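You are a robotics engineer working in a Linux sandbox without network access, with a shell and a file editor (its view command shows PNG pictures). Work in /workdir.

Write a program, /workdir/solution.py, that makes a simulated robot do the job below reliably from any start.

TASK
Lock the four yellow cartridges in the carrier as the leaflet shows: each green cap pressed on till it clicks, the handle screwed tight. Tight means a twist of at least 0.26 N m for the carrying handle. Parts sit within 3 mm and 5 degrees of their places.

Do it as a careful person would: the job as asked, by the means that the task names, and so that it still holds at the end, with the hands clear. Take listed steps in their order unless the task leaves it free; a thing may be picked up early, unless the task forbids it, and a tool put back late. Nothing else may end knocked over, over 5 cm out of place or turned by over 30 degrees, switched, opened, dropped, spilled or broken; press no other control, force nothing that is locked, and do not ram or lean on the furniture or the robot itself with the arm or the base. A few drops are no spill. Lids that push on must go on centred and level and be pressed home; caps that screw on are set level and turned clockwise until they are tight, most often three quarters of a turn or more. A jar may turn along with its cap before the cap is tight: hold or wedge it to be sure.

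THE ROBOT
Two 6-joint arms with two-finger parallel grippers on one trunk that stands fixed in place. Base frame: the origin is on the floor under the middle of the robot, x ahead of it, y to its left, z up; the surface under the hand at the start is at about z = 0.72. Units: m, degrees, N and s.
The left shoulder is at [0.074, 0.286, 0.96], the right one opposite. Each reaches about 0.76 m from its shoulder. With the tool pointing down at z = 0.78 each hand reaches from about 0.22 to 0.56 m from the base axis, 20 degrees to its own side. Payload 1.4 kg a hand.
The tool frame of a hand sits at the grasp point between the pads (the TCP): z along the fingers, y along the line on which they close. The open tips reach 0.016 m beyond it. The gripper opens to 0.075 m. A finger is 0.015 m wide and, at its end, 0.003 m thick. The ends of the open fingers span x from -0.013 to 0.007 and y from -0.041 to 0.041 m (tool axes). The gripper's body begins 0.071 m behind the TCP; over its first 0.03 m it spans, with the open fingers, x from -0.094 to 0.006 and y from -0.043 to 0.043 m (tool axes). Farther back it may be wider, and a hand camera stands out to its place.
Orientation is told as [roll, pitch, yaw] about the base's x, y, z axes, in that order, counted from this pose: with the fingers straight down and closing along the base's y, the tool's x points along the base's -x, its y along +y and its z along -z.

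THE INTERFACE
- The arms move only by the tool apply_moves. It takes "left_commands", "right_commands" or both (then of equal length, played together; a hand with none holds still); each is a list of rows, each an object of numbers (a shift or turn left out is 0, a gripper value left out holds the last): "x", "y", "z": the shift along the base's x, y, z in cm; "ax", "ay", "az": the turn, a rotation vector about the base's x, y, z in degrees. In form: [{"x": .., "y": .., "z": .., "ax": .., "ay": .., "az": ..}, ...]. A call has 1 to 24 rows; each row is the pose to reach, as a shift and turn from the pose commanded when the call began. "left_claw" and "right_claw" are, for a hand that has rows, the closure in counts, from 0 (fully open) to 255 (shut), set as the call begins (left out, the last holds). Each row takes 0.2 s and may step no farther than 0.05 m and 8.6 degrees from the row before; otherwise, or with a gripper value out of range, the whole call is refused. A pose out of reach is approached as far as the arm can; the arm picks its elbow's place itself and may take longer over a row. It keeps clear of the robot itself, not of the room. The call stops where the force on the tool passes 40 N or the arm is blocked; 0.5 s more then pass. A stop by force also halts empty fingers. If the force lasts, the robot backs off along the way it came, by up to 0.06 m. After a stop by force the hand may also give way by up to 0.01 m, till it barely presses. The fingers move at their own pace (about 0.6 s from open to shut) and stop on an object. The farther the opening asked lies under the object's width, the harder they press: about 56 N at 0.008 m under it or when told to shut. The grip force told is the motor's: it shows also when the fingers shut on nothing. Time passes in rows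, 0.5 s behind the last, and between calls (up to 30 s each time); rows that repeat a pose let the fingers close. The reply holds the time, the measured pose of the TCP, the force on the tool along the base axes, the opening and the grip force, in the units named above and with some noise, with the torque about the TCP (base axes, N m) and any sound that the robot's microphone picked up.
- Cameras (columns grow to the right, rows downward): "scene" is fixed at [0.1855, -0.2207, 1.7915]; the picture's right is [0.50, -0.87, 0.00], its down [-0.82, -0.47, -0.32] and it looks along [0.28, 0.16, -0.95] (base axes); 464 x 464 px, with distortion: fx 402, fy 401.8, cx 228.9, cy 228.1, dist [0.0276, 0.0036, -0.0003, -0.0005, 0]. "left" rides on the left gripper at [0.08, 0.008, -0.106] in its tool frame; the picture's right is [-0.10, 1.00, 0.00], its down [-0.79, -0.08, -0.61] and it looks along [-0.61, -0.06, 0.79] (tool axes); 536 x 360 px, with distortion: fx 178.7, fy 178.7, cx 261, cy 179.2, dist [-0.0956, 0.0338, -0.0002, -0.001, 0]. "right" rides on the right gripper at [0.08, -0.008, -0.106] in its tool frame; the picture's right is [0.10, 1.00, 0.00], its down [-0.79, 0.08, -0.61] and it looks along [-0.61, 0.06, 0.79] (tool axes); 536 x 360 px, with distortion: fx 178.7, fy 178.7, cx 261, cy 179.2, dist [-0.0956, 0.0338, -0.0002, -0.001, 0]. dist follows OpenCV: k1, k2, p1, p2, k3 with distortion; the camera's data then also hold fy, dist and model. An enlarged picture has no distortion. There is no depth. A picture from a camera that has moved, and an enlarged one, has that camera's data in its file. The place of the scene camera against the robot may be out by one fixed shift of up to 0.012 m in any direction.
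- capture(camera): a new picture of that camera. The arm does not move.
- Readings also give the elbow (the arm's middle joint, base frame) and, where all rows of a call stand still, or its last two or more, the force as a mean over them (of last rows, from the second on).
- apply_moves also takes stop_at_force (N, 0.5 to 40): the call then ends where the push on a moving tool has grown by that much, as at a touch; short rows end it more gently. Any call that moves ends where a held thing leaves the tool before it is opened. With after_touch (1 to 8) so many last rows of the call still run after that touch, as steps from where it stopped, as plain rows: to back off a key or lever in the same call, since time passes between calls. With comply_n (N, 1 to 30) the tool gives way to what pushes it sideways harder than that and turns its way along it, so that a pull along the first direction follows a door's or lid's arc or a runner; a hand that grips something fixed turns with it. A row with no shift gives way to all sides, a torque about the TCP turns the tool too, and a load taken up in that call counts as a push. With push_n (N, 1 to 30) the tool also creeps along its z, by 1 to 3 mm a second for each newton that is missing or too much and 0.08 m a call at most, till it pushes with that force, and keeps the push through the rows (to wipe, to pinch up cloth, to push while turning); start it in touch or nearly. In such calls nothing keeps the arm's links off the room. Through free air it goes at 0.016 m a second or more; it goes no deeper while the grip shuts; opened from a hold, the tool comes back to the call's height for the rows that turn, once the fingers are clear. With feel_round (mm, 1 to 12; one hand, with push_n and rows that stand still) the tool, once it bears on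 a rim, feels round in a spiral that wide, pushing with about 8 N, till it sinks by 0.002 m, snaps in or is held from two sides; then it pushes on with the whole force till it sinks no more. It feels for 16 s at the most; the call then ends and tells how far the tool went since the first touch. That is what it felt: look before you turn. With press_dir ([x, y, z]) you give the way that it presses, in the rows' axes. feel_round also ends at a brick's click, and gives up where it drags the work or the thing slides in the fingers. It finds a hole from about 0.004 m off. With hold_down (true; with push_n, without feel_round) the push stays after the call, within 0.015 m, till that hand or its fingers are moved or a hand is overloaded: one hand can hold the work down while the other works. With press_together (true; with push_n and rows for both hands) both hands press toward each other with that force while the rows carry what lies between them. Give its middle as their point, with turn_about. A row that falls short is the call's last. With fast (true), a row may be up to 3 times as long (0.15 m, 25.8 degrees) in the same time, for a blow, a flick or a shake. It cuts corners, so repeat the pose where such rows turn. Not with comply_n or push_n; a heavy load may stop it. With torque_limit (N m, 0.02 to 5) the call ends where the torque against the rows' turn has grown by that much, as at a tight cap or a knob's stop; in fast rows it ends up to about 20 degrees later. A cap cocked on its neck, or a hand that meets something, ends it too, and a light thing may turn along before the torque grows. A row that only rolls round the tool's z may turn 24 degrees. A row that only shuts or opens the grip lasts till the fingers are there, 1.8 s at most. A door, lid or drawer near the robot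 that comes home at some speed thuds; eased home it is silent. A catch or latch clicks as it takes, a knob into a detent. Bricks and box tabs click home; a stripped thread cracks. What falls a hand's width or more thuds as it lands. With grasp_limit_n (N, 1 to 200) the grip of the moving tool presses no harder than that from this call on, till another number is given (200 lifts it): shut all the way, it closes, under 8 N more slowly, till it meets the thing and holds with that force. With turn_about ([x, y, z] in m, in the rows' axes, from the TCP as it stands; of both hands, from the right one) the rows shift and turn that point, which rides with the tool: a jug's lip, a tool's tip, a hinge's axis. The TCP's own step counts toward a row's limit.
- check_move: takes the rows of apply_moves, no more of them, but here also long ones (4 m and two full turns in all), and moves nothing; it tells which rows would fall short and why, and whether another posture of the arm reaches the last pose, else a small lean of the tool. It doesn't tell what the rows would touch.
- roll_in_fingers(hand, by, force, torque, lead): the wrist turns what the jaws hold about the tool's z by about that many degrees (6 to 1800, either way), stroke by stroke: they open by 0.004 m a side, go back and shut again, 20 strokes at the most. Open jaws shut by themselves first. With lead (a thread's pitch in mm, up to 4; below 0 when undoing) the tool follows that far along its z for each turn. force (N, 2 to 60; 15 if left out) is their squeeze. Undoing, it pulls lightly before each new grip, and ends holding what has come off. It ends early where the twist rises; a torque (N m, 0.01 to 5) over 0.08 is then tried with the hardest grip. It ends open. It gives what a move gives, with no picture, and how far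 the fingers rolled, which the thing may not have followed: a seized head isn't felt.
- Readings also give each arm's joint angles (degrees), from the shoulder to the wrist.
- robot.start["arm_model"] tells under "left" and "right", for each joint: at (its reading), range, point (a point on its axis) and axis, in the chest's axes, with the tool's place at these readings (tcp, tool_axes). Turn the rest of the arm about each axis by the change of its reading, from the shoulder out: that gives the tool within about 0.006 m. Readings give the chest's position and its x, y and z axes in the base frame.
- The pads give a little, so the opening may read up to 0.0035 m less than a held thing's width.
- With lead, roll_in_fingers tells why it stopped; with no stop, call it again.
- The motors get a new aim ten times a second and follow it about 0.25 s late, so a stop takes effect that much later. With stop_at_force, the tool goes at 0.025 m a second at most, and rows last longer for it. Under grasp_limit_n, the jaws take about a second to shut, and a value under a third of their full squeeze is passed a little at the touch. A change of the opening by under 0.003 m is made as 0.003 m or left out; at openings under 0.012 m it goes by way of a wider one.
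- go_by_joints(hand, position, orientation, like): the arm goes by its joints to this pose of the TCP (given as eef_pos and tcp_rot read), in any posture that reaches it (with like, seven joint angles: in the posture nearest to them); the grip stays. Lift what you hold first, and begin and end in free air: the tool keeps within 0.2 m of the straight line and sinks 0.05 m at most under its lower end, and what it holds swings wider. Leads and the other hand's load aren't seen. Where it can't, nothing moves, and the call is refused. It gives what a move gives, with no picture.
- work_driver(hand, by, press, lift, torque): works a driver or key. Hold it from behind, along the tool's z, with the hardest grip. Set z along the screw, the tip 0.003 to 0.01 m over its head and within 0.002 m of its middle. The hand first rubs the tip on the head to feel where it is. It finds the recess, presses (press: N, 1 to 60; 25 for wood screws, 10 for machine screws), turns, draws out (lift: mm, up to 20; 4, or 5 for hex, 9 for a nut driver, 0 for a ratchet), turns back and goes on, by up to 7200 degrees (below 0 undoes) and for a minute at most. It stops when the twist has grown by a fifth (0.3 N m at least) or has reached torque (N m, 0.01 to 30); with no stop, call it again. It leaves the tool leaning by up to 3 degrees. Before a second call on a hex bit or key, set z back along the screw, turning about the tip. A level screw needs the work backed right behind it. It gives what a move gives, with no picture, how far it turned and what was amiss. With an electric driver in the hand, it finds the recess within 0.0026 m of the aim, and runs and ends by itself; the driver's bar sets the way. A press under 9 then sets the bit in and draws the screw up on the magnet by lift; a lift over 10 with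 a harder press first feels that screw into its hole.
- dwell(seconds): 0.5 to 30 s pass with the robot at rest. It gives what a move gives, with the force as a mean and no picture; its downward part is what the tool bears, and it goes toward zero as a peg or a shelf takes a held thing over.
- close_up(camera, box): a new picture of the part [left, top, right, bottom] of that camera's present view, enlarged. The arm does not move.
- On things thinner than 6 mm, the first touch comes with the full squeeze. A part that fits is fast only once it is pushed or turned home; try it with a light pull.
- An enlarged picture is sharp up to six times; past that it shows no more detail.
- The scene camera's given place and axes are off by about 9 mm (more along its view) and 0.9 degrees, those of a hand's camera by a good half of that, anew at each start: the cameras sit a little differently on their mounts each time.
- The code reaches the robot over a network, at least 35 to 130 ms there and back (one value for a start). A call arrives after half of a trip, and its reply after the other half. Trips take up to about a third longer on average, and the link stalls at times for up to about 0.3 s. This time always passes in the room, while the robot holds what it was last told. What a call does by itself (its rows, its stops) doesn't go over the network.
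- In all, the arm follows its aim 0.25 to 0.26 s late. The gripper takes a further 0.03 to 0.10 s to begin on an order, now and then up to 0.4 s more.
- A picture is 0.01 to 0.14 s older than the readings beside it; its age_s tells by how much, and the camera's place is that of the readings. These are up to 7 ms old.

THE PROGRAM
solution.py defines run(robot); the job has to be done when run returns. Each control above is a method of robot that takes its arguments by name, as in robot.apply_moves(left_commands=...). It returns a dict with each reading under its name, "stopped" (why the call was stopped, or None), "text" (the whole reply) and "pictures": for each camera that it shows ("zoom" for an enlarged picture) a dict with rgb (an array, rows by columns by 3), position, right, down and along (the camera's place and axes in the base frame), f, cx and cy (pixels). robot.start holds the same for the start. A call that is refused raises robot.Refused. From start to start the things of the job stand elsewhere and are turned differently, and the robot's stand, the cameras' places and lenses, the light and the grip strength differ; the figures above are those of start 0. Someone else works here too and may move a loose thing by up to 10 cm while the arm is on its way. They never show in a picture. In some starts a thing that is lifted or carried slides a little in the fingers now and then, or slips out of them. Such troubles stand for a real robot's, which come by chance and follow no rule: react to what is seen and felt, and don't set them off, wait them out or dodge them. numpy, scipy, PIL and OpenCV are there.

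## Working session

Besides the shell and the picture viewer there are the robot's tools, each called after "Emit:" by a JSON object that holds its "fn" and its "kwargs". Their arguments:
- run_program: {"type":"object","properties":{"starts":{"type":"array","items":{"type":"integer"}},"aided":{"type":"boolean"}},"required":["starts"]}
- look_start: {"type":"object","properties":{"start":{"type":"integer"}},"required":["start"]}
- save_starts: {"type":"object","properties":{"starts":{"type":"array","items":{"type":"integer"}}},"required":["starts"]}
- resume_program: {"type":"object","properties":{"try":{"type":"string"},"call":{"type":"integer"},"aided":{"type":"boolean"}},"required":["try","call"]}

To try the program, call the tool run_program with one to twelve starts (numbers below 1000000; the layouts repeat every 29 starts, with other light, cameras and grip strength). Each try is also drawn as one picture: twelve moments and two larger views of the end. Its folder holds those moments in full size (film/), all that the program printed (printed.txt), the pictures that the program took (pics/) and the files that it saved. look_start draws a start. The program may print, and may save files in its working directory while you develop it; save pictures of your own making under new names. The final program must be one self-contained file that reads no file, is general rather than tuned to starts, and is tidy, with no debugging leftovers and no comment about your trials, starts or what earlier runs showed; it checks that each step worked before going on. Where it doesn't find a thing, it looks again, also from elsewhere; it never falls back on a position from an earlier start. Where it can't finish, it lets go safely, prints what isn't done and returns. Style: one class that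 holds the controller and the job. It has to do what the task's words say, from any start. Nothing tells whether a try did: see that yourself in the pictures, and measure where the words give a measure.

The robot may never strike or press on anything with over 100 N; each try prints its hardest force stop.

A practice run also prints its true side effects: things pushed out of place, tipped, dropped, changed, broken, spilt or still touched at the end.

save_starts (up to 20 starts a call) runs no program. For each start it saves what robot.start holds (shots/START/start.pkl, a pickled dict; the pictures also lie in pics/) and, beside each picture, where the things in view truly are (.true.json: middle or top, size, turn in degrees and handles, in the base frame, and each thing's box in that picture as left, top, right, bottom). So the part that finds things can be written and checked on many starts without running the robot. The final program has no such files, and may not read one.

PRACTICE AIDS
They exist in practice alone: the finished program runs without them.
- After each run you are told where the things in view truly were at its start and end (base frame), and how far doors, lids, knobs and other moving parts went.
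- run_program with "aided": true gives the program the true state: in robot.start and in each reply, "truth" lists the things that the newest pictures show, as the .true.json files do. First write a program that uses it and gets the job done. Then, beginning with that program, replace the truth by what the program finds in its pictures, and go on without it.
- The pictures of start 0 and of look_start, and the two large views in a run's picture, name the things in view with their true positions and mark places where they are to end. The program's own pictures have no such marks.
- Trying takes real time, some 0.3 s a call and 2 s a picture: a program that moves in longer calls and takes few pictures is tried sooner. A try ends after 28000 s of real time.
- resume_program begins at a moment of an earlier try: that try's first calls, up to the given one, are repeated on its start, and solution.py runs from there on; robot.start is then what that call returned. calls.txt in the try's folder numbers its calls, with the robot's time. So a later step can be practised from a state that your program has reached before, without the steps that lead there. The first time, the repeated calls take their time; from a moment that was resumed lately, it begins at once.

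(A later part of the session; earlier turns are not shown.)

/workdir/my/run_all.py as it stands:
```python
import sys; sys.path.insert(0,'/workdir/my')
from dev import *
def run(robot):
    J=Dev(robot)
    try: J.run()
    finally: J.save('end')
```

Emit:
{"fn": "run_program", "kwargs": {"starts": [351,356,368,340,357,358,359,360,363,364]}}

```text
start 351: the program ran to its end; ended at 913 s after 615 calls; force stops 0; side effects: none; picture: runs/053_start351/film.png
truly, at the start (base frame, m): yellow gas cartridge middle [0.481, 0.422, 0.83], turned -8.0 degrees; yellow gas cartridge middle [0.468, 0.114, 0.768], turned 74.0 degrees; yellow gas cartridge middle [0.225, 0.193, 0.83], turned 166.0 degrees; yellow gas cartridge middle [0.326, 0.439, 0.83], turned -110.0 degrees; yoke plate middle [0.385, -0.315, 0.76], turned -90.0 degrees; carrying handle middle [0.226, -0.124, 0.748], turned -31.0 degrees; green stem cap middle [0.408, -0.101, 0.744], turned 99.0 degrees; green stem cap middle [0.482, -0.193, 0.744], turned -154.0 degrees; green stem cap middle [0.469, -0.032, 0.744], turned -167.0 degrees; green stem cap middle [0.221, -0.008, 0.744], turned 3.0 degrees; carrier base middle [0.355, 0.02, 0.843], turned -90.0 degrees; cartridge board middle [0.335, 0.02, 0.733], turned -90.0 degrees; carrier leaflet middle [0.66, -0.196, 0.853], turned -87.0 degrees
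truly, at the end (base frame, m): yellow gas cartridge middle [0.395, 0.059, 0.838], turned -128.0 degrees; yellow gas cartridge middle [0.316, 0.06, 0.838], turned 78.0 degrees; yellow gas cartridge middle [0.315, -0.02, 0.838], turned 125.0 degrees; yellow gas cartridge middle [0.395, -0.021, 0.838], turned 174.0 degrees; yoke plate middle [0.355, 0.019, 0.928], turned -89.0 degrees; carrying handle middle [0.355, 0.019, 0.965], turned 115.0 degrees; green stem cap middle [0.395, -0.021, 0.933], turned 38.0 degrees; green stem cap middle [0.315, -0.02, 0.933], turned -125.0 degrees; green stem cap middle [0.395, 0.059, 0.933], turned -168.0 degrees; green stem cap middle [0.316, 0.06, 0.933], turned 140.0 degrees; carrier base middle [0.355, 0.019, 0.843], turned -90.0 degrees; cartridge board middle [0.335, 0.02, 0.733], turned -90.0 degrees
Done: all parts fitted, handle tight.

start 356: the program ran to its end; ended at 753 s after 500 calls; force stops 0; side effects: none; picture: runs/053_start356/film.png
truly, at the start (base frame, m): yellow gas cartridge middle [0.39, 0.202, 0.83], turned 152.0 degrees; yellow gas cartridge middle [0.467, 0.336, 0.83], turned 179.0 degrees; yellow gas cartridge middle [0.207, 0.139, 0.83], turned 110.0 degrees; yellow gas cartridge middle [0.289, 0.36, 0.83], turned 129.0 degrees; yoke plate middle [0.385, -0.315, 0.76], turned -90.0 degrees; carrying handle middle [0.476, -0.166, 0.748], turned 178.0 degrees; green stem cap middle [0.27, -0.16, 0.744], turned 38.0 degrees; green stem cap middle [0.355, -0.205, 0.744], turned 145.0 degrees; green stem cap middle [0.396, -0.094, 0.744], turned -126.0 degrees; green stem cap middle [0.179, -0.263, 0.744], turned -92.0 degrees; carrier base middle [0.355, 0.02, 0.843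], turned -90.0 degrees; cartridge board middle [0.335, 0.02, 0.733], turned -90.0 degrees; carrier leaflet middle [0.68, -0.171, 0.853], turned -81.0 degrees
truly, at the end (base frame, m): yellow gas cartridge middle [0.395, 0.06, 0.838], turned 73.0 degrees; yellow gas cartridge middle [0.394, -0.021, 0.838], turned 124.0 degrees; yellow gas cartridge middle [0.316, 0.06, 0.838], turned 100.0 degrees; yellow gas cartridge middle [0.315, -0.019, 0.838], turned -27.0 degrees; yoke plate middle [0.356, 0.02, 0.928], turned -90.0 degrees; carrying handle middle [0.355, 0.02, 0.965], turned 110.0 degrees; green stem cap middle [0.316, 0.06, 0.933], turned 74.0 degrees; green stem cap middle [0.315, -0.019, 0.933], turned 172.0 degrees; green stem cap middle [0.395, 0.06, 0.933], turned -165.0 degrees; green stem cap middle [0.394, -0.021, 0.933], turned 42.0 degrees; carrier base middle [0.355, 0.02, 0.843], turned -90.0 degrees; cartridge board middle [0.335, 0.02, 0.733], turned -90.0 degrees
Setback: the cap isn't where it was
Done: all parts fitted, handle tight.

start 368: the program ran to its end; ended at 786 s after 539 calls; force stops 0; side effects: none; picture: runs/053_start368/film.png
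truly, at the start (base frame, m): yellow gas cartridge middle [0.373, 0.176, 0.83], turned -172.0 degrees; yellow gas cartridge middle [0.395, 0.439, 0.83], turned 176.0 degrees; yellow gas cartridge middle [0.409, 0.261, 0.768], turned 74.0 degrees; yellow gas cartridge middle [0.273, 0.32, 0.769], turned 129.0 degrees; yoke plate middle [0.384, -0.315, 0.76], turned -90.0 degrees; carrying handle middle [0.484, 0.05, 0.748], turned -9.0 degrees; green stem cap middle [0.187, -0.018, 0.744], turned 112.0 degrees; green stem cap middle [0.367, -0.141, 0.744], turned 38.0 degrees; green stem cap middle [0.215, 0.115, 0.744], turned 59.0 degrees; green stem cap middle [0.283, -0.124, 0.744], turned 155.0 degrees; carrier base middle [0.355, 0.02, 0.843], turned -90.0 degrees; cartridge board middle [0.335, 0.02, 0.733], turned -90.0 degrees
truly, at the end (base frame, m): yellow gas cartridge middle [0.395, -0.019, 0.838], turned 164.0 degrees; yellow gas cartridge middle [0.395, 0.06, 0.838], turned 57.0 degrees; yellow gas cartridge middle [0.652, 0.008, 0.753], turned 118.0 degrees; yellow gas cartridge middle [0.315, 0.057, 0.839], turned -81.0 degrees; yoke plate middle [0.384, -0.315, 0.76], turned -90.0 degrees; carrying handle middle [0.422, -0.172, 0.748], turned -120.0 degrees; green stem cap middle [0.255, -0.202, 0.744], turned 123.0 degrees; green stem cap middle [0.367, -0.141, 0.744], turned 38.0 degrees; green stem cap middle [0.215, 0.115, 0.744], turned 59.0 degrees; green stem cap middle [0.283, -0.124, 0.744], turned 155.0 degrees; carrier base middle [0.355, 0.02, 0.843], turned -90.0 degrees; carrier leaflet middle [0.641, -0.251, 0.853], turned -91.0 degrees
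Setback: the cap isn't where it was
Setback: the cartridge slipped out of the fingers
Setback: the cartridge isn't where it was
Setback: the hand doesn't get round the cartridge
Setback: the hand doesn't get round the cartridge
Setback: the hand doesn't get round the cartridge
Setback: the cartridge isn't where it was
Setback: the cartridge slipped out of the fingers
Setback: no cartridge can be seen and grasped
Setback: no cartridge can be seen and grasped
Setback: no cartridge can be seen and grasped
Setback: no cartridge can be seen and grasped
Setback: no cartridge can be seen and grasped
Setback: no cartridge can be seen and grasped
Setback: no cartridge can be seen and grasped
Not done: 1 x cartridge not fitted, 1 x yoke plate not fitted, 4 x cap not fitted, 1 x handle not fitted, handle not tight

start 340: the program ran to its end; ended at 783 s after 551 calls; force stops 0; side effects: none; picture: runs/053_start340/film.png
truly, at the start (base frame, m): yellow gas cartridge middle [0.435, 0.408, 0.83], turned -45.0 degrees; yellow gas cartridge middle [0.308, 0.425, 0.83], turned 167.0 degrees; yellow gas cartridge middle [0.286, 0.171, 0.83], turned 55.0 degrees; yellow gas cartridge middle [0.208, 0.318, 0.83], turned 108.0 degrees; yoke plate middle [0.382, -0.314, 0.76], turned -90.0 degrees; carrying handle middle [0.483, 0.013, 0.748], turned -79.0 degrees; green stem cap middle [0.187, 0.13, 0.744], turned 109.0 degrees; green stem cap middle [0.219, -0.121, 0.744], turned -35.0 degrees; green stem cap middle [0.249, -0.17, 0.744], turned -170.0 degrees; green stem cap middle [0.373, -0.093, 0.744], turned -97.0 degrees; carrier base middle [0.355, 0.02, 0.843], turned -90.0 degrees; cartridge board middle [0.335, 0.02, 0.733], turned -90.0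 degrees
truly, at the end (base frame, m): yellow gas cartridge middle [0.395, 0.06, 0.838], turned -174.0 degrees; yellow gas cartridge middle [0.316, 0.06, 0.838], turned 121.0 degrees; yellow gas cartridge middle [0.395, -0.02, 0.838], turned 41.0 degrees; yellow gas cartridge middle [0.315, -0.02, 0.838], turned 8.0 degrees; yoke plate middle [0.355, 0.02, 0.928], turned -90.0 degrees; carrying handle middle [0.356, 0.02, 0.965], turned -177.0 degrees; green stem cap middle [0.395, -0.02, 0.933], turned -71.0 degrees; green stem cap middle [0.316, 0.06, 0.933], turned 37.0 degrees; green stem cap middle [0.315, -0.02, 0.933], turned -158.0 degrees; green stem cap middle [0.395, 0.06, 0.933], turned -119.0 degrees; carrier base middle [0.356, 0.02, 0.843], turned -90.0 degrees; cartridge board middle [0.335, 0.02, 0.733], turned -90.0 degrees
Done: all parts fitted, handle tight.

start 357: the program ran to its end; ended at 727 s after 545 calls; force stops 0; side effects: none; picture: runs/053_start357/film.png
truly, at the start (base frame, m): yellow gas cartridge middle [0.353, 0.374, 0.83], turned 13.0 degrees; yellow gas cartridge middle [0.459, 0.445, 0.83], turned 100.0 degrees; yellow gas cartridge middle [0.5, 0.242, 0.83], turned -143.0 degrees; yellow gas cartridge middle [0.273, 0.087, 0.83], turned 93.0 degrees; yoke plate middle [0.435, -0.315, 0.76], turned -90.0 degrees; carrying handle middle [0.512, 0.152, 0.748], turned 37.0 degrees; green stem cap middle [0.46, -0.097, 0.744], turned 129.0 degrees; green stem cap middle [0.336, -0.193, 0.744], turned -170.0 degrees; green stem cap middle [0.533, 0.079, 0.744], turned -3.0 degrees; green stem cap middle [0.504, -0.169, 0.744], turned -112.0 degrees; carrier base middle [0.405, 0.02, 0.843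], turned -90.0 degrees; cartridge board middle [0.385, 0.02, 0.733], turned -90.0 degrees
truly, at the end (base frame, m): yellow gas cartridge middle [0.366, 0.06, 0.838], turned -24.0 degrees; yellow gas cartridge middle [0.365, -0.02, 0.838], turned 85.0 degrees; yellow gas cartridge middle [0.445, 0.06, 0.838], turned 133.0 degrees; yellow gas cartridge middle [0.446, -0.021, 0.838], turned 129.0 degrees; yoke plate middle [0.404, 0.02, 0.928], turned -90.0 degrees; carrying handle middle [0.405, 0.02, 0.965], turned 25.0 degrees; green stem cap middle [0.445, 0.06, 0.933], turned 101.0 degrees; green stem cap middle [0.365, -0.02, 0.933], turned -141.0 degrees; green stem cap middle [0.366, 0.06, 0.933], turned 12.0 degrees; green stem cap middle [0.446, -0.021, 0.933], turned -92.0 degrees; carrier base middle [0.405, 0.02, 0.843], turned -90.0 degrees
Done: all parts fitted, handle tight.

start 358: the program ran to its end; ended at 747 s after 534 calls; force stops 0; side effects: none; picture: runs/053_start358/film.png
truly, at the start (base frame, m): yellow gas cartridge middle [0.504, 0.116, 0.83], turned -110.0 degrees; yellow gas cartridge middle [0.543, 0.268, 0.83], turned 83.0 degrees; yellow gas cartridge middle [0.262, -0.109, 0.83], turned -86.0 degrees; yellow gas cartridge middle [0.382, 0.206, 0.83], turned -60.0 degrees; yoke plate middle [0.435, -0.415, 0.76], turned -90.0 degrees; carrying handle middle [0.478, -0.203, 0.748], turned 12.0 degrees; green stem cap middle [0.522, -0.103, 0.744], turned -114.0 degrees; green stem cap middle [0.242, -0.258, 0.744], turned -101.0 degrees; green stem cap middle [0.285, -0.236, 0.744], turned -100.0 degrees; green stem cap middle [0.405, -0.292, 0.744], turned -138.0 degrees; carrier base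 middle [0.405, -0.08, 0.843], turned -90.0 degrees; cartridge board middle [0.385, -0.08, 0.733], turned -90.0 degrees; carrier leaflet middle [0.681, -0.33, 0.853], turned -90.0 degrees
truly, at the end (base frame, m): yellow gas cartridge middle [0.365, -0.04, 0.838], turned -119.0 degrees; yellow gas cartridge middle [0.362, -0.12, 0.838], turned 109.0 degrees; yellow gas cartridge middle [0.444, -0.043, 0.838], turned -83.0 degrees; yellow gas cartridge middle [0.442, -0.123, 0.838], turned -32.0 degrees; yoke plate middle [0.403, -0.081, 0.928], turned -92.0 degrees; carrying handle middle [0.403, -0.082, 0.965], turned 78.0 degrees; green stem cap middle [0.362, -0.12, 0.933], turned -19.0 degrees; green stem cap middle [0.444, -0.043, 0.933], turned -158.0 degrees; green stem cap middle [0.442, -0.123, 0.933], turned -129.0 degrees; green stem cap middle [0.365, -0.04, 0.933], turned -100.0 degrees; carrier base middle [0.403, -0.082, 0.843], turned -92.0 degrees; cartridge board middle [0.385, -0.08, 0.733], turned -90.0 degrees
Done: all parts fitted, handle tight.

start 359: the program ran to its end; ended at 761 s after 562 calls; force stops 0; side effects: none; picture: runs/053_start359/film.png
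truly, at the start (base frame, m): yellow gas cartridge middle [0.449, 0.163, 0.83], turned 25.0 degrees; yellow gas cartridge middle [0.544, 0.288, 0.83], turned -171.0 degrees; yellow gas cartridge middle [0.312, 0.172, 0.83], turned -95.0 degrees; yellow gas cartridge middle [0.345, 0.29, 0.83], turned -70.0 degrees; yoke plate middle [0.485, -0.365, 0.76], turned -90.0 degrees; carrying handle middle [0.457, -0.224, 0.748], turned -102.0 degrees; green stem cap middle [0.594, 0.017, 0.744], turned 120.0 degrees; green stem cap middle [0.436, -0.161, 0.744], turned 5.0 degrees; green stem cap middle [0.526, 0.085, 0.744], turned 18.0 degrees; green stem cap middle [0.542, -0.205, 0.744], turned -158.0 degrees; carrier base middle [0.455, -0.03, 0.843], turned -90.0 degrees; cartridge board middle [0.435, -0.03, 0.733], turned -90.0 degrees
truly, at the end (base frame, m): yellow gas cartridge middle [0.496, -0.071, 0.838], turned 65.0 degrees; yellow gas cartridge middle [0.496, 0.009, 0.838], turned 114.0 degrees; yellow gas cartridge middle [0.415, -0.071, 0.838], turned -120.0 degrees; yellow gas cartridge middle [0.416, 0.01, 0.838], turned -95.0 degrees; yoke plate middle [0.456, -0.029, 0.928], turned -90.0 degrees; carrying handle middle [0.456, -0.03, 0.965], turned 118.0 degrees; green stem cap middle [0.496, 0.009, 0.933], turned 149.0 degrees; green stem cap middle [0.416, 0.01, 0.933], turned 45.0 degrees; green stem cap middle [0.496, -0.071, 0.933], turned 69.0 degrees; green stem cap middle [0.415, -0.071, 0.933], turned -131.0 degrees; carrier base middle [0.456, -0.03, 0.843], turned -90.0 degrees
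Setback: the cartridge doesn't sit right
Done: all parts fitted, handle tight.

start 360: the program ran to its end; ended at 726 s after 519 calls; force stops 0; side effects: none; picture: runs/053_start360/film.png
truly, at the start (base frame, m): yellow gas cartridge middle [0.275, 0.126, 0.83], turned -149.0 degrees; yellow gas cartridge middle [0.436, 0.385, 0.83], turned 70.0 degrees; yellow gas cartridge middle [0.26, -0.03, 0.83], turned 25.0 degrees; yellow gas cartridge middle [0.408, 0.143, 0.83], turned 20.0 degrees; yoke plate middle [0.435, -0.365, 0.76], turned -90.0 degrees; carrying handle middle [0.379, -0.188, 0.748], turned 31.0 degrees; green stem cap middle [0.498, -0.25, 0.744], turned -135.0 degrees; green stem cap middle [0.297, -0.15, 0.744], turned -52.0 degrees; green stem cap middle [0.492, -0.149, 0.744], turned 60.0 degrees; green stem cap middle [0.545, -0.355, 0.744], turned 8.0 degrees; carrier base middle [0.405, -0.03, 0.843], turned -90.0 degrees; cartridge board middle [0.385, -0.03, 0.733], turned -90.0 degrees
truly, at the end (base frame, m): yellow gas cartridge middle [0.366, 0.01, 0.838], turned -141.0 degrees; yellow gas cartridge middle [0.445, 0.01, 0.838], turned -40.0 degrees; yellow gas cartridge middle [0.445, -0.07, 0.838], turned -45.0 degrees; yellow gas cartridge middle [0.365, -0.071, 0.838], turned 33.0 degrees; yoke plate middle [0.405, -0.03, 0.928], turned -90.0 degrees; carrying handle middle [0.405, -0.03, 0.965], turned 122.0 degrees; green stem cap middle [0.445, -0.07, 0.933], turned -155.0 degrees; green stem cap middle [0.366, 0.01, 0.933], turned -37.0 degrees; green stem cap middle [0.365, -0.071, 0.933], turned 82.0 degrees; green stem cap middle [0.445, 0.01, 0.933], turned 39.0 degrees; carrier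 base middle [0.405, -0.03, 0.843], turned -90.0 degrees; cartridge board middle [0.385, -0.03, 0.733], turned -90.0 degrees
Setback: the cartridge slipped out of the fingers
Done: all parts fitted, handle tight.

start 363: the program ran to its end; ended at 830 s after 608 calls; force stops 0; side effects: none; picture: runs/053_start363/film.png
truly, at the start (base frame, m): yellow gas cartridge middle [0.578, 0.16, 0.83], turned -23.0 degrees; yellow gas cartridge middle [0.617, 0.277, 0.83], turned -10.0 degrees; yellow gas cartridge middle [0.38, 0.174, 0.83], turned 19.0 degrees; yellow gas cartridge middle [0.458, 0.278, 0.83], turned -153.0 degrees; yoke plate middle [0.535, -0.315, 0.76], turned -90.0 degrees; carrying handle middle [0.346, -0.176, 0.748], turned 90.0 degrees; green stem cap middle [0.41, -0.2, 0.744], turned 81.0 degrees; green stem cap middle [0.62, -0.068, 0.744], turned 4.0 degrees; green stem cap middle [0.492, 0.149, 0.744], turned -145.0 degrees; green stem cap middle [0.697, 0.068, 0.729], turned 99.0 degrees; carrier base middle [0.505, 0.02, 0.843], turned -90.0 degrees; cartridge board middle [0.485, 0.02, 0.733], turned -90.0 degrees
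truly, at the end (base frame, m): yellow gas cartridge middle [0.546, 0.06, 0.838], turned -97.0 degrees; yellow gas cartridge middle [0.465, -0.02, 0.838], turned -4.0 degrees; yellow gas cartridge middle [0.545, -0.021, 0.838], turned 44.0 degrees; yellow gas cartridge middle [0.466, 0.059, 0.838], turned -179.0 degrees; yoke plate middle [0.505, 0.019, 0.928], turned -92.0 degrees; carrying handle middle [0.506, 0.02, 0.965], turned 110.0 degrees; green stem cap middle [0.465, -0.02, 0.933], turned 99.0 degrees; green stem cap middle [0.546, 0.06, 0.933], turned 85.0 degrees; green stem cap middle [0.466, 0.059, 0.933], turned -176.0 degrees; green stem cap middle [0.545, -0.021, 0.933], turned -109.0 degrees
Setback: the cap isn't where it was
Done: all parts fitted, handle tight.

start 364: the program ran to its end; ended at 706 s after 530 calls; force stops 0; side effects: none; picture: runs/053_start364/film.png
truly, at the start (base frame, m): yellow gas cartridge middle [0.529, 0.266, 0.83], turned -120.0 degrees; yellow gas cartridge middle [0.526, 0.397, 0.83], turned -25.0 degrees; yellow gas cartridge middle [0.336, 0.174, 0.83], turned 95.0 degrees; yellow gas cartridge middle [0.334, 0.341, 0.83], turned -119.0 degrees; yoke plate middle [0.485, -0.315, 0.76], turned -90.0 degrees; carrying handle middle [0.519, -0.19, 0.748], turned -121.0 degrees; green stem cap middle [0.318, 0.069, 0.744], turned 52.0 degrees; green stem cap middle [0.279, -0.15, 0.744], turned 49.0 degrees; green stem cap middle [0.596, 0.07, 0.744], turned -131.0 degrees; green stem cap middle [0.574, -0.165, 0.744], turned -173.0 degrees; carrier base middle [0.455, 0.02, 0.843], turned -90.0 degrees; cartridge board middle [0.435, 0.02, 0.733], turned -90.0 degrees
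truly, at the end (base frame, m): yellow gas cartridge middle [0.496, 0.06, 0.838], turned 138.0 degrees; yellow gas cartridge middle [0.416, -0.02, 0.838], turned -30.0 degrees; yellow gas cartridge middle [0.496, -0.02, 0.838], turned 130.0 degrees; yellow gas cartridge middle [0.416, 0.059, 0.838], turned -154.0 degrees; yoke plate middle [0.456, 0.02, 0.928], turned -92.0 degrees; carrying handle middle [0.455, 0.02, 0.965], turned -27.0 degrees; green stem cap middle [0.496, 0.06, 0.933], turned 89.0 degrees; green stem cap middle [0.416, 0.059, 0.933], turned 82.0 degrees; green stem cap middle [0.496, -0.02, 0.933], turned -94.0 degrees; green stem cap middle [0.416, -0.02, 0.933], turned -143.0 degrees
Done: all parts fitted, handle tight.
```

View /workdir/runs/053_start368/film.png

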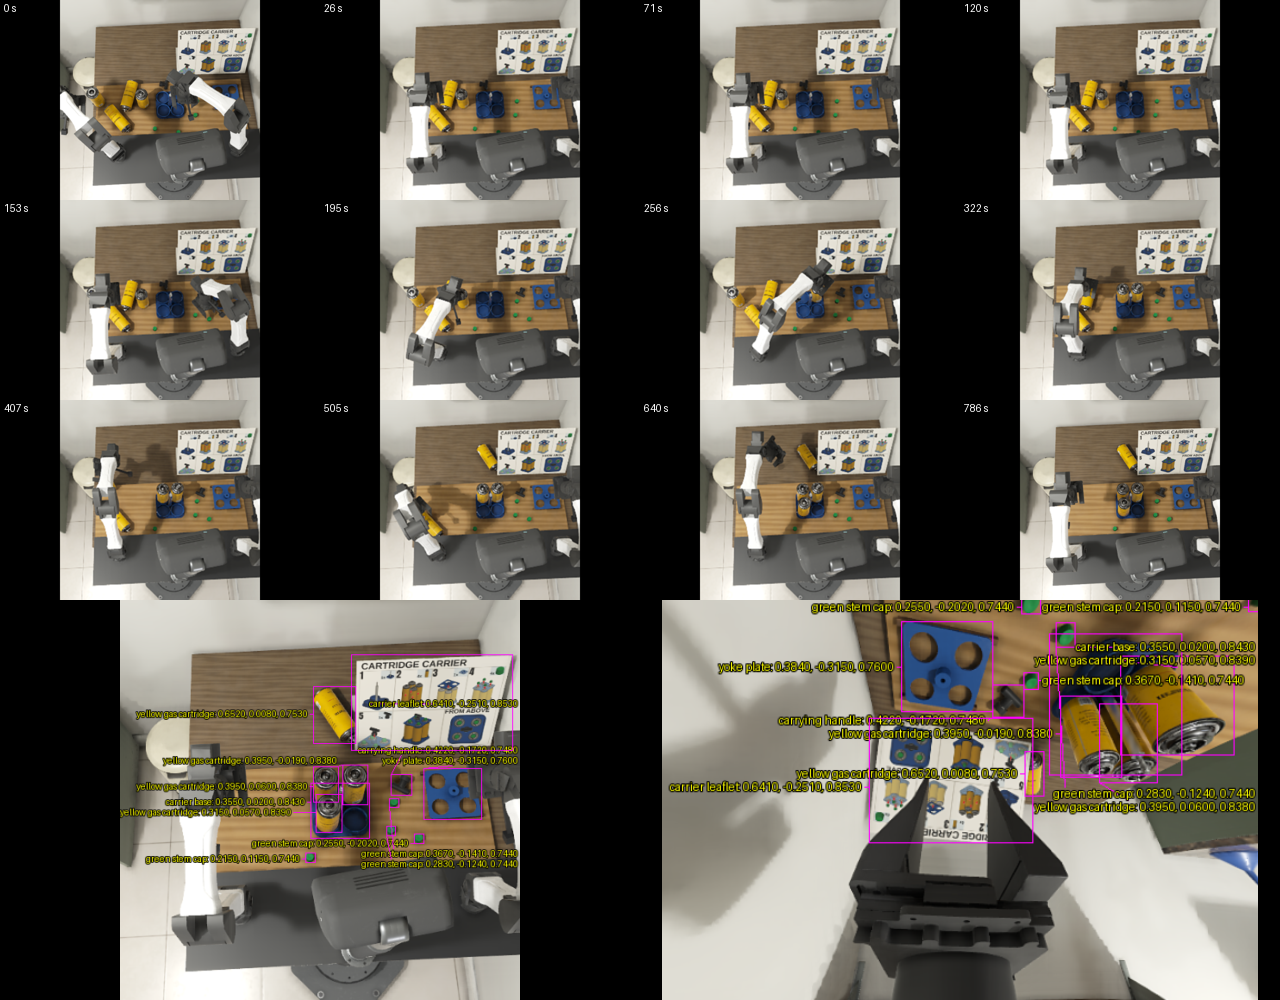

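```bash
cd /workdir/my; cp ../solution.py final_053.py; cp -r src src_v15; sed 's/    J=Dev(robot)/    J=Dev(robot);J.most=10/' run_all.py > ../solution.py; cat ../solution.py
```

```text
import sys; sys.path.insert(0,'/workdir/my')
from dev import *
def run(robot):
    J=Dev(robot);J.most=10
    try: J.run()
    finally: J.save('end')
```

Emit:
{"fn": "run_program", "kwargs": {"starts": [368], "aided": true}}

```text
start 368: the program ran to its end; ended at 1049 s after 675 calls; force stops 0; side effects: none; picture: runs/054_start368/film.png
truly, at the start (base frame, m): yellow gas cartridge middle [0.373, 0.176, 0.83], turned -172.0 degrees; yellow gas cartridge middle [0.395, 0.439, 0.83], turned 176.0 degrees; yellow gas cartridge middle [0.409, 0.261, 0.768], turned 74.0 degrees; yellow gas cartridge middle [0.273, 0.32, 0.769], turned 129.0 degrees; yoke plate middle [0.384, -0.315, 0.76], turned -90.0 degrees; carrying handle middle [0.484, 0.05, 0.748], turned -9.0 degrees; green stem cap middle [0.187, -0.018, 0.744], turned 112.0 degrees; green stem cap middle [0.367, -0.141, 0.744], turned 38.0 degrees; green stem cap middle [0.215, 0.115, 0.744], turned 59.0 degrees; green stem cap middle [0.283, -0.124, 0.744], turned 155.0 degrees; carrier base middle [0.355, 0.02, 0.843], turned -90.0 degrees; cartridge board middle [0.335, 0.02, 0.733], turned -90.0 degrees
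truly, at the end (base frame, m): yellow gas cartridge middle [0.394, -0.021, 0.838], turned 164.0 degrees; yellow gas cartridge middle [0.394, 0.059, 0.838], turned 58.0 degrees; yellow gas cartridge middle [0.315, 0.06, 0.838], turned -50.0 degrees; yellow gas cartridge middle [0.315, -0.019, 0.838], turned 125.0 degrees; yoke plate middle [0.354, 0.019, 0.928], turned -91.0 degrees; carrying handle middle [0.355, 0.02, 0.965], turned -176.0 degrees; green stem cap middle [0.394, -0.021, 0.933], turned -132.0 degrees; green stem cap middle [0.315, -0.019, 0.933], turned 59.0 degrees; green stem cap middle [0.394, 0.059, 0.933], turned 101.0 degrees; green stem cap middle [0.315, 0.06, 0.933], turned 169.0 degrees; carrier base middle [0.355, 0.02, 0.843], turned -90.0 degrees; carrier leaflet middle [0.641, -0.249, 0.853], turned -91.0 degrees
Setback: the cap isn't where it was
Done: all parts fitted, handle tight.
```

```bash
cd /workdir/my; cp final_053.py ../solution.py; R=../runs/053_start368; awk '$2>300 && $2<500' $R/calls.txt | awk '{printf "%s:%s:%s ",$1,$2,substr($4,1,3)}'; echo; grep -E "PLAN|SETBACK|SEATED" ../runs/054_start368/log.txt | cut -c1-170 | head -20; cat mo.py
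```

```text
184:301.3:app 185:303.5:app 186:303.6:cap 187:303.9:clo 188:304.1:cap 189:304.3:clo 190:321.8:app 191:321.9:cap 192:322.2:clo 193:324.0:app 194:324.8:app 195:324.9:cap 196:325.2:clo 197:326.5:app 198:327.3:app 199:328.8:app 200:330.6:app 201:330.8:cap 202:331.0:clo 203:337.4:app 204:337.5:cap 205:337.7:clo 206:339.5:app 207:340.7:app 208:341.5:app 209:343.8:app 210:344.6:app 211:346.2:app 212:348.4:app 213:348.5:cap 214:348.7:clo 215:353.7:app 216:357.0:app 217:357.1:cap 218:357.3:clo 219:359.0:app 220:359.8:app 221:359.9:cap 222:360.1:clo 223:361.4:app 224:362.2:app 225:363.0:app 226:363.8:app 227:365.3:app 228:368.0:app 229:368.1:cap 230:368.3:cap 231:373.6:app 232:376.3:app 233:376.4:cap 234:376.7:clo 235:376.9:cap 236:377.1:cap 237:385.2:app 238:385.3:cap 239:385.5:clo 240:387.3:app 241:388.6:app 242:389.8:app 243:390.6:app 244:391.4:app 245:391.4:cap 246:391.7:clo 247:393.2:app 248:394.0:app 249:394.8:app 250:395.6:app 251:396.5:app 252:397.3:app 253:399.6:app 254:399.6:cap 255:400.0:cap 256:407.3:app 257:407.4:cap 258:407.6:clo 259:409.5:app 260:410.3:app 261:410.4:cap 262:410.7:clo 263:412.2:app 264:413.2:app 265:414.2:app 266:415.2:app 267:416.2:app 268:417.0:app 269:419.4:app 270:419.5:cap 271:419.8:cap 272:427.5:app 273:427.6:cap 274:427.9:clo 275:429.8:app 276:431.0:app 277:432.3:app 278:433.7:app 279:435.1:app 280:435.2:cap 281:435.6:clo 282:437.8:app 283:439.2:app 284:440.7:app 285:442.1:app 286:443.5:app 287:444.3:app 288:446.9:app 289:447.0:cap 290:447.8:cap 291:454.2:app 292:454.3:cap 293:454.6:clo 294:465.4:app 295:465.5:cap 296:466.3:clo 297:466.5:cap 298:466.7:cap 299:473.1:app 300:473.2:cap 301:473.4:clo 302:476.2:app 303:476.3:cap 304:476.5:clo 305:479.2:app 306:481.7:app 307:481.8:cap 308:482.0:clo 309:484.6:app 310:487.2:app 311:487.3:cap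 312:487.6:clo 
#34 t74 PLAN cap at[181.6 -24.8 743.4] left cost 5.5 w23 tilt 10 -> stop[430. 345. 735.] lean 0
#39 t98 SETBACK the cap isn't where it was
#43 t104 PLAN cap at[182.1 -25.  743.4] right cost 5.9 w23 tilt 15 -> stop[ 340. -105.  735.] lean 0
#69 t152 PLAN handle at[479.5  43.1 747.8] right cost 8.2 w32 tilt 60 -> stop[ 451.1 -107.8  753.2] lean 103
#113 t214 PLAN cartridge at[368.6 170.8 816.9] left cost 0.1 w65 tilt 20 -> seat[391.8 -25.7 742.5] lean 0
#148 t262 SEATED cartridge err[ 1.1  0.1 -0.1] true[ 39.  -40.    7.5] tilt 0.0/0 yaw 164.0
#148 t262 PLAN cartridge at[389.4 432.9 816.3] left cost 0.3 w65 tilt 40 -> seat[391.1  53.8 742.6] lean 0
#190 t318 SEATED cartridge err[ 0.8  0.2 -1.1] true[39.  40.   8.5] tilt 0.0/0 yaw 57.0
#190 t318 PLAN cartridge at[416.7 251.1 767.5] left cost 5.7 w65 tilt 70 -> stop[445. 405. 735.] lean 0
#215 t365 PLAN cartridge at[446.1 407.6 816.1] left cost 0.1 w65 tilt 40 -> seat[310.3  52.8 742.6] lean 0
#261 t434 SEATED cartridge err[ 0.9 -0.1 -0.1] true[-41.   40.    7.5] tilt 0.0/0 yaw -50.0
#261 t434 PLAN cartridge at[277.9 320.1 767.9] left cost 8.0 w65 tilt 70 -> stop[325. 315. 735.] lean 0
#286 t476 PLAN cartridge at[325.9 315.2 816.1] left cost 1.2 w65 tilt 10 -> seat[310.8 -27.3 742.7] lean 0
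#322 t528 SEATED cartridge err[ 0.1 -1.1 -1.1] true[-40.  -39.    8.5] tilt 0.0/0 yaw 125.0
#322 t528 PLAN yoke plate at[ 381.5 -322.   753.6] right cost 1.0 w30 tilt 25 -> seat[350.8  12.9 915.3] lean 0
#366 t574 SEATED yoke plate err[-0.  1. -0.] true[  0.  -1. 180.] tilt 0.0/0 yaw -90.0
#366 t574 PLAN cap at[ 363.7 -148.4  743.3] right cost 1.7 w23 tilt 15 -> seat[310.6 -27.1 924.3] lean 0
#394 t614 SEATED cap err[-0. -1.  0.] true[-40. -39. 189.] tilt 0.0/0 yaw 60.0
#394 t614 PLAN cap at[ 279.6 -131.7  743.2] left cost 1.7 w23 tilt 15 -> seat[310.7  52.6 924.3] lean 0
#430 t659 SEATED cap err[ 0.7 -0.2 -0. ] true[-41.  40. 189.] tilt 0.0/0 yaw 169.0
"""mo.py RUN cols scale n n n -> a.png"""
import cv2,numpy as np,glob,sys,os
if os.path.exists('/workdir/my/a.png'): os.remove('/workdir/my/a.png')
d=glob.glob(f'/workdir/runs/{sys.argv[1]}*')[0];c=int(sys.argv[2]);k=float(sys.argv[3]);names=[int(n) for n in sys.argv[4:]]
have=[int(f[-8:-4]) for f in glob.glob(d+'/o[0-9]*.jpg')];names=[min(have,key=lambda h:abs(h-n)) for n in names]
ims=[cv2.resize(cv2.imread(f'{d}/o{n:04d}.jpg'),(int(536*k),int(360*k)),interpolation=cv2.INTER_CUBIC) for n in names]
for im,n in zip(ims,names): cv2.putText(im,str(n),(5,20),0,0.7,(0,255,255),2)
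while len(ims)%c: ims.append(0*ims[0])
cv2.imwrite('/workdir/my/a.png',np.vstack([np.hstack(ims[i:i+c]) for i in range(0,len(ims),c)]))
```

```bash
cd /workdir/my; cat > mp.py <<'E'
"""mp.py RUN cols scale n n n -> a.png, from the program's own pictures"""
import cv2,numpy as np,glob,sys
d=glob.glob(f'/workdir/runs/{sys.argv[1]}*')[0];c=int(sys.argv[2]);k=float(sys.argv[3]);ims=[]
for n in sys.argv[4:]:
    f=glob.glob(f'{d}/pics/{int(n):03d}_*.png')[0];im=cv2.resize(cv2.imread(f),(int(536*k),int(360*k)));cv2.putText(im,f.split('/')[-1][:-4],(5,20),0,0.6,(0,0,255),2);ims.append(im)
while len(ims)%c: ims.append(0*ims[0])
cv2.imwrite('/workdir/my/a.png',np.vstack([np.hstack(ims[i:i+c]) for i in range(0,len(ims),c)]))
E
python3 mp.py 053_start368 4 0.7 191 201 204 213 217 221 229 233 238 245 254 257 261 270 273 280 289 292 295 300
```

```text
Traceback (most recent call last):
  File "/workdir/my/mp.py", line 5, in <module>
    f=glob.glob(f'{d}/pics/{int(n):03d}_*.png')[0];im=cv2.resize(cv2.imread(f),(int(536*k),int(360*k)));cv2.putText(im,f.split('/')[-1][:-4],(5,20),0,0.6,(0,0,255),2);ims.append(im)
      ~~~~~~~~~~~~~~~~~~~~~~~~~~~~~~~~~~~~~~~~~^^^
IndexError: list index out of range
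```

View /workdir/my/a.png

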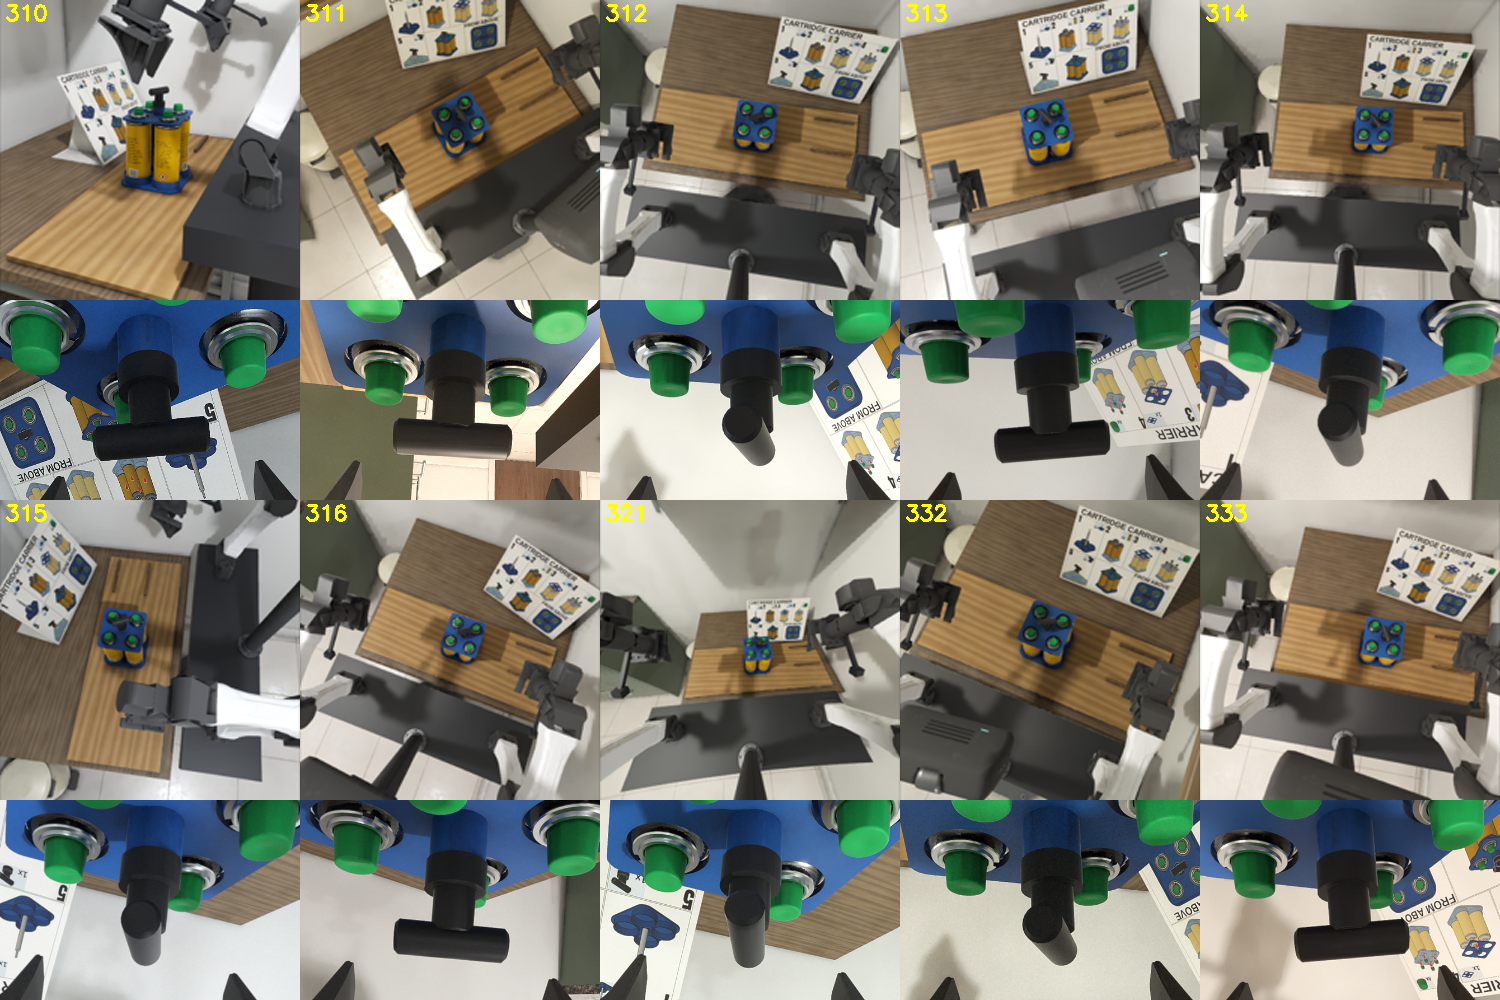

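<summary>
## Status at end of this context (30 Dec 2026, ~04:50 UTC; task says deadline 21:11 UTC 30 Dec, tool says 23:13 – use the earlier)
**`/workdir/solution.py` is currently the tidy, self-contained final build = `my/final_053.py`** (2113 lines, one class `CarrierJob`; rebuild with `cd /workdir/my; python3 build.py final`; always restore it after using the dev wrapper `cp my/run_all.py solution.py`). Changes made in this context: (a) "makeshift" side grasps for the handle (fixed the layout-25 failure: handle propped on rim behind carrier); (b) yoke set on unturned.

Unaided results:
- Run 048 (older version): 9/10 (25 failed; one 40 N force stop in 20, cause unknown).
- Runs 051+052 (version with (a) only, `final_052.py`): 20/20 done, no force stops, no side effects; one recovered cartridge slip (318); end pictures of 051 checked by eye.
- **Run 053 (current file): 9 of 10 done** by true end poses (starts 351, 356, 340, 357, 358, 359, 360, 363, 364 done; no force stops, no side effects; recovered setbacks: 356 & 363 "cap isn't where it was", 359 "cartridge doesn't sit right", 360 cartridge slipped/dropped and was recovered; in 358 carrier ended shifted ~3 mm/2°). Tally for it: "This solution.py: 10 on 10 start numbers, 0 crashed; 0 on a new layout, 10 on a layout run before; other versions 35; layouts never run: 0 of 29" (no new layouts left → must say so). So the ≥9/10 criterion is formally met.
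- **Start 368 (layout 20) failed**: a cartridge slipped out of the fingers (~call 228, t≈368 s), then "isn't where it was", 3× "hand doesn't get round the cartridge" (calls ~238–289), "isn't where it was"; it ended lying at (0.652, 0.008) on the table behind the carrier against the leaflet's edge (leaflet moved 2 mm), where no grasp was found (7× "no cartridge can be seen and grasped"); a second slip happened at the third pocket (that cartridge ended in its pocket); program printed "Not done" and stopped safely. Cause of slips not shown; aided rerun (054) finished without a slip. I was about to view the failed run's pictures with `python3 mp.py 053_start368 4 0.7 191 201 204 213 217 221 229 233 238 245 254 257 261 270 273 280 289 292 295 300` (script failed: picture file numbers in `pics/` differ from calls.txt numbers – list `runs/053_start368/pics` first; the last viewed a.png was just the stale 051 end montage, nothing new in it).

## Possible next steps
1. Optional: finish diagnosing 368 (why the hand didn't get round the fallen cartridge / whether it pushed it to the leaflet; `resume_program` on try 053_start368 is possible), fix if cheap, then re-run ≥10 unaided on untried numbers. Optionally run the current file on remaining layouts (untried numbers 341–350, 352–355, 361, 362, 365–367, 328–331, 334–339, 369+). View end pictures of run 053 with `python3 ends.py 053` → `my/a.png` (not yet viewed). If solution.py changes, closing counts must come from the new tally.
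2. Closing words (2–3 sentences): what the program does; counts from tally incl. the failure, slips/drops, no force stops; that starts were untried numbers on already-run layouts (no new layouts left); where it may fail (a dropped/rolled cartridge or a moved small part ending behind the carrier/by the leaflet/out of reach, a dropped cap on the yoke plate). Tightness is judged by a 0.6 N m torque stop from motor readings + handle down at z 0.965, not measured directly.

```bash
cd /workdir; cmp solution.py my/final_053.py && echo same; ls runs/053_start368; ls runs/053_start368/pics | head -100; cat my/mp.py; cat my/ends.py
```

```text
same
calls.txt
film
film.png
pics
printed.txt
solution.py
000_left.json
000_left.png
000_right.json
000_right.png
000_scene.json
000_scene.png
001_left.json
001_left.png
003_right.json
003_right.png
008_left.json
008_left.png
011_left.json
011_left.png
013_left.json
013_left.png
016_left.json
016_left.png
018_left.json
018_left.png
022_right.json
022_right.png
025_right.json
025_right.png
027_right.json
027_right.png
030_right.json
030_right.png
032_right.json
032_right.png
036_left.json
036_left.png
037_zoom.json
037_zoom.png
041_right.json
041_right.png
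042_zoom.json
042_zoom.png
047_left.json
047_left.png
048_zoom.json
048_zoom.png
050_left.json
050_left.png
051_right.json
051_right.png
054_left.json
054_left.png
059_right.json
059_right.png
060_zoom.json
060_zoom.png
062_right.json
062_right.png
063_zoom.json
063_zoom.png
068_right.json
068_right.png
069_zoom.json
069_zoom.png
072_right.json
072_right.png
073_zoom.json
073_zoom.png
083_right.json
083_right.png
084_zoom.json
084_zoom.png
088_right.json
088_right.png
089_zoom.json
089_zoom.png
096_right.json
096_right.png
097_zoom.json
097_zoom.png
103_right.json
103_right.png
104_zoom.json
104_zoom.png
107_right.json
107_right.png
108_zoom.json
108_zoom.png
118_right.json
118_right.png
119_zoom.json
119_zoom.png
122_left.json
122_left.png
123_zoom.json
123_zoom.png
126_left.json
126_left.png
127_zoom.json
127_zoom.png
129_left.json
129_left.png
130_zoom.json
130_zoom.png
"""mp.py RUN cols scale n n n -> a.png, from the program's own pictures"""
import cv2,numpy as np,glob,sys
d=glob.glob(f'/workdir/runs/{sys.argv[1]}*')[0];c=int(sys.argv[2]);k=float(sys.argv[3]);ims=[]
for n in sys.argv[4:]:
    f=glob.glob(f'{d}/pics/{int(n):03d}_*.png')[0];im=cv2.resize(cv2.imread(f),(int(536*k),int(360*k)));cv2.putText(im,f.split('/')[-1][:-4],(5,20),0,0.6,(0,0,255),2);ims.append(im)
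while len(ims)%c: ims.append(0*ims[0])
cv2.imwrite('/workdir/my/a.png',np.vstack([np.hstack(ims[i:i+c]) for i in range(0,len(ims),c)]))
import sys,glob,cv2,numpy as np
ims=[]
for d in sorted(glob.glob(f'/workdir/runs/{sys.argv[1]}_start*')):
    a=cv2.imread(sorted(glob.glob(d+'/pics/*_zoom.png'))[-1]);a=cv2.resize(a,(300,200))
    f=[p for p in sorted(glob.glob(d+'/film/*.png'))]
    b=cv2.imread(d+'/film.png')[400:600,1020:1220];b=cv2.resize(b,(300,300),interpolation=cv2.INTER_CUBIC)
    im=np.vstack([b,a]);cv2.putText(im,d.split('start')[1],(5,20),0,.7,(0,255,255),2);ims.append(im)
while len(ims)%5: ims.append(ims[0]*0)
cv2.imwrite('a.png',np.vstack([np.hstack(ims[i:i+5]) for i in range(0,len(ims),5)]))
```

```bash
cd /workdir; ls runs/053_start368/pics | grep png | sed -n 50,200p | tr '\n' ' '; cat runs/053_start368/printed.txt; sed -n 215,305p runs/053_start368/calls.txt | cut -c1-220
```

```text
130_zoom.png 132_left.png 133_zoom.png 136_left.png 137_zoom.png 140_left.png 141_zoom.png 144_left.png 145_zoom.png 151_left.png 152_zoom.png 154_left.png 155_zoom.png 156_right.png 157_zoom.png 174_left.png 175_zoom.png 176_right.png 178_zoom.png 180_left.png 181_zoom.png 184_left.png 185_zoom.png 191_left.png 192_zoom.png 194_left.png 195_zoom.png 196_right.png 197_zoom.png 214_left.png 215_zoom.png 216_right.png 217_zoom.png 220_left.png 221_zoom.png 224_left.png 225_zoom.png 230_left.png 231_zoom.png 233_left.png 234_zoom.png 243_left.png 244_zoom.png 247_left.png 248_zoom.png 252_left.png 253_zoom.png 260_left.png 261_right.png 264_left.png 265_zoom.png 266_left.png 267_right.png 270_left.png 271_zoom.png 277_left.png 278_zoom.png 286_left.png 287_right.png 290_left.png 291_zoom.png 294_left.png 295_zoom.png 303_left.png 304_right.png 306_left.png 307_zoom.png 314_left.png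 315_zoom.png 323_left.png 324_right.png 327_left.png 328_zoom.png 330_left.png 331_zoom.png 332_left.png 333_right.png 335_left.png 336_zoom.png 338_left.png 339_zoom.png 343_right.png 344_zoom.png 347_left.png 348_zoom.png 351_left.png 352_zoom.png 355_left.png 356_zoom.png 360_left.png 362_left.png 363_right.png 365_left.png 366_zoom.png 369_left.png 370_zoom.png 374_left.png 375_zoom.png 381_left.png 382_zoom.png 386_left.png 389_left.png 399_left.png 400_zoom.png 403_left.png 404_zoom.png 406_left.png 407_zoom.png 411_left.png 414_left.png 415_right.png 416_zoom.png 435_left.png 436_zoom.png 437_right.png 438_zoom.png 441_left.png 442_zoom.png 444_left.png 445_zoom.png 446_left.png 447_right.png 449_left.png 450_zoom.png 452_left.png 453_zoom.png 456_right.png 457_zoom.png 460_left.png 461_zoom.png 463_left.png 464_zoom.png 466_left.png 467_zoom.png 468_left.png 469_right.png 471_left.png 472_zoom.png 474_left.png 475_zoom.png 479_right.png 480_zoom.png 483_left.png 484_zoom.png 486_left.png 487_zoom.png 489_left.png 490_zoom.png 491_left.png 492_right.png 494_left.png Setback: the cap isn't where it was
Setback: the cartridge slipped out of the fingers
Setback: the cartridge isn't where it was
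Setback: the hand doesn't get round the cartridge
Setback: the hand doesn't get round the cartridge
Setback: the hand doesn't get round the cartridge
Setback: the cartridge isn't where it was
Setback: the cartridge slipped out of the fingers
Setback: no cartridge can be seen and grasped
Setback: no cartridge can be seen and grasped
Setback: no cartridge can be seen and grasped
Setback: no cartridge can be seen and grasped
Setback: no cartridge can be seen and grasped
Setback: no cartridge can be seen and grasped
Setback: no cartridge can be seen and grasped
Not done: 1 x cartridge not fitted, 1 x yoke plate not fitted, 4 x cap not fitted, 1 x handle not fitted, handle not tight
215 353.7 s apply_moves
216 357.0 s apply_moves
217 357.1 s capture
218 357.3 s close_up
219 359.0 s apply_moves
220 359.8 s apply_moves
221 359.9 s capture
222 360.1 s close_up
223 361.4 s apply_moves
224 362.2 s apply_moves
225 363.0 s apply_moves
226 363.8 s apply_moves
227 365.3 s apply_moves
228 368.0 s apply_moves
229 368.1 s capture
230 368.3 s capture
231 373.6 s apply_moves
232 376.3 s apply_moves
233 376.4 s capture
234 376.7 s close_up
235 376.9 s capture
236 377.1 s capture
237 385.2 s apply_moves
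238 385.3 s capture
239 385.5 s close_up
240 387.3 s apply_moves
241 388.6 s apply_moves
242 389.8 s apply_moves
243 390.6 s apply_moves
244 391.4 s apply_moves
245 391.4 s capture
246 391.7 s close_up
247 393.2 s apply_moves
248 394.0 s apply_moves
249 394.8 s apply_moves
250 395.6 s apply_moves
251 396.5 s apply_moves
252 397.3 s apply_moves
253 399.6 s apply_moves
254 399.6 s capture
255 400.0 s capture
256 407.3 s apply_moves
257 407.4 s capture
258 407.6 s close_up
259 409.5 s apply_moves
260 410.3 s apply_moves
261 410.4 s capture
262 410.7 s close_up
263 412.2 s apply_moves
264 413.2 s apply_moves
265 414.2 s apply_moves
266 415.2 s apply_moves
267 416.2 s apply_moves
268 417.0 s apply_moves
269 419.4 s apply_moves
270 419.5 s capture
271 419.8 s capture
272 427.5 s apply_moves
273 427.6 s capture
274 427.9 s close_up
275 429.8 s apply_moves
276 431.0 s apply_moves
277 432.3 s apply_moves
278 433.7 s apply_moves
279 435.1 s apply_moves
280 435.2 s capture
281 435.6 s close_up
282 437.8 s apply_moves
283 439.2 s apply_moves
284 440.7 s apply_moves
285 442.1 s apply_moves
286 443.5 s apply_moves
287 444.3 s apply_moves
288 446.9 s apply_moves
289 447.0 s capture
290 447.8 s capture
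291 454.2 s apply_moves
292 454.3 s capture
293 454.6 s close_up
294 465.4 s apply_moves
295 465.5 s capture
296 466.3 s close_up
297 466.5 s capture
298 466.7 s capture
299 473.1 s apply_moves
300 473.2 s capture
301 473.4 s close_up
302 476.2 s apply_moves
303 476.3 s capture
304 476.5 s close_up
305 479.2 s apply_moves
```

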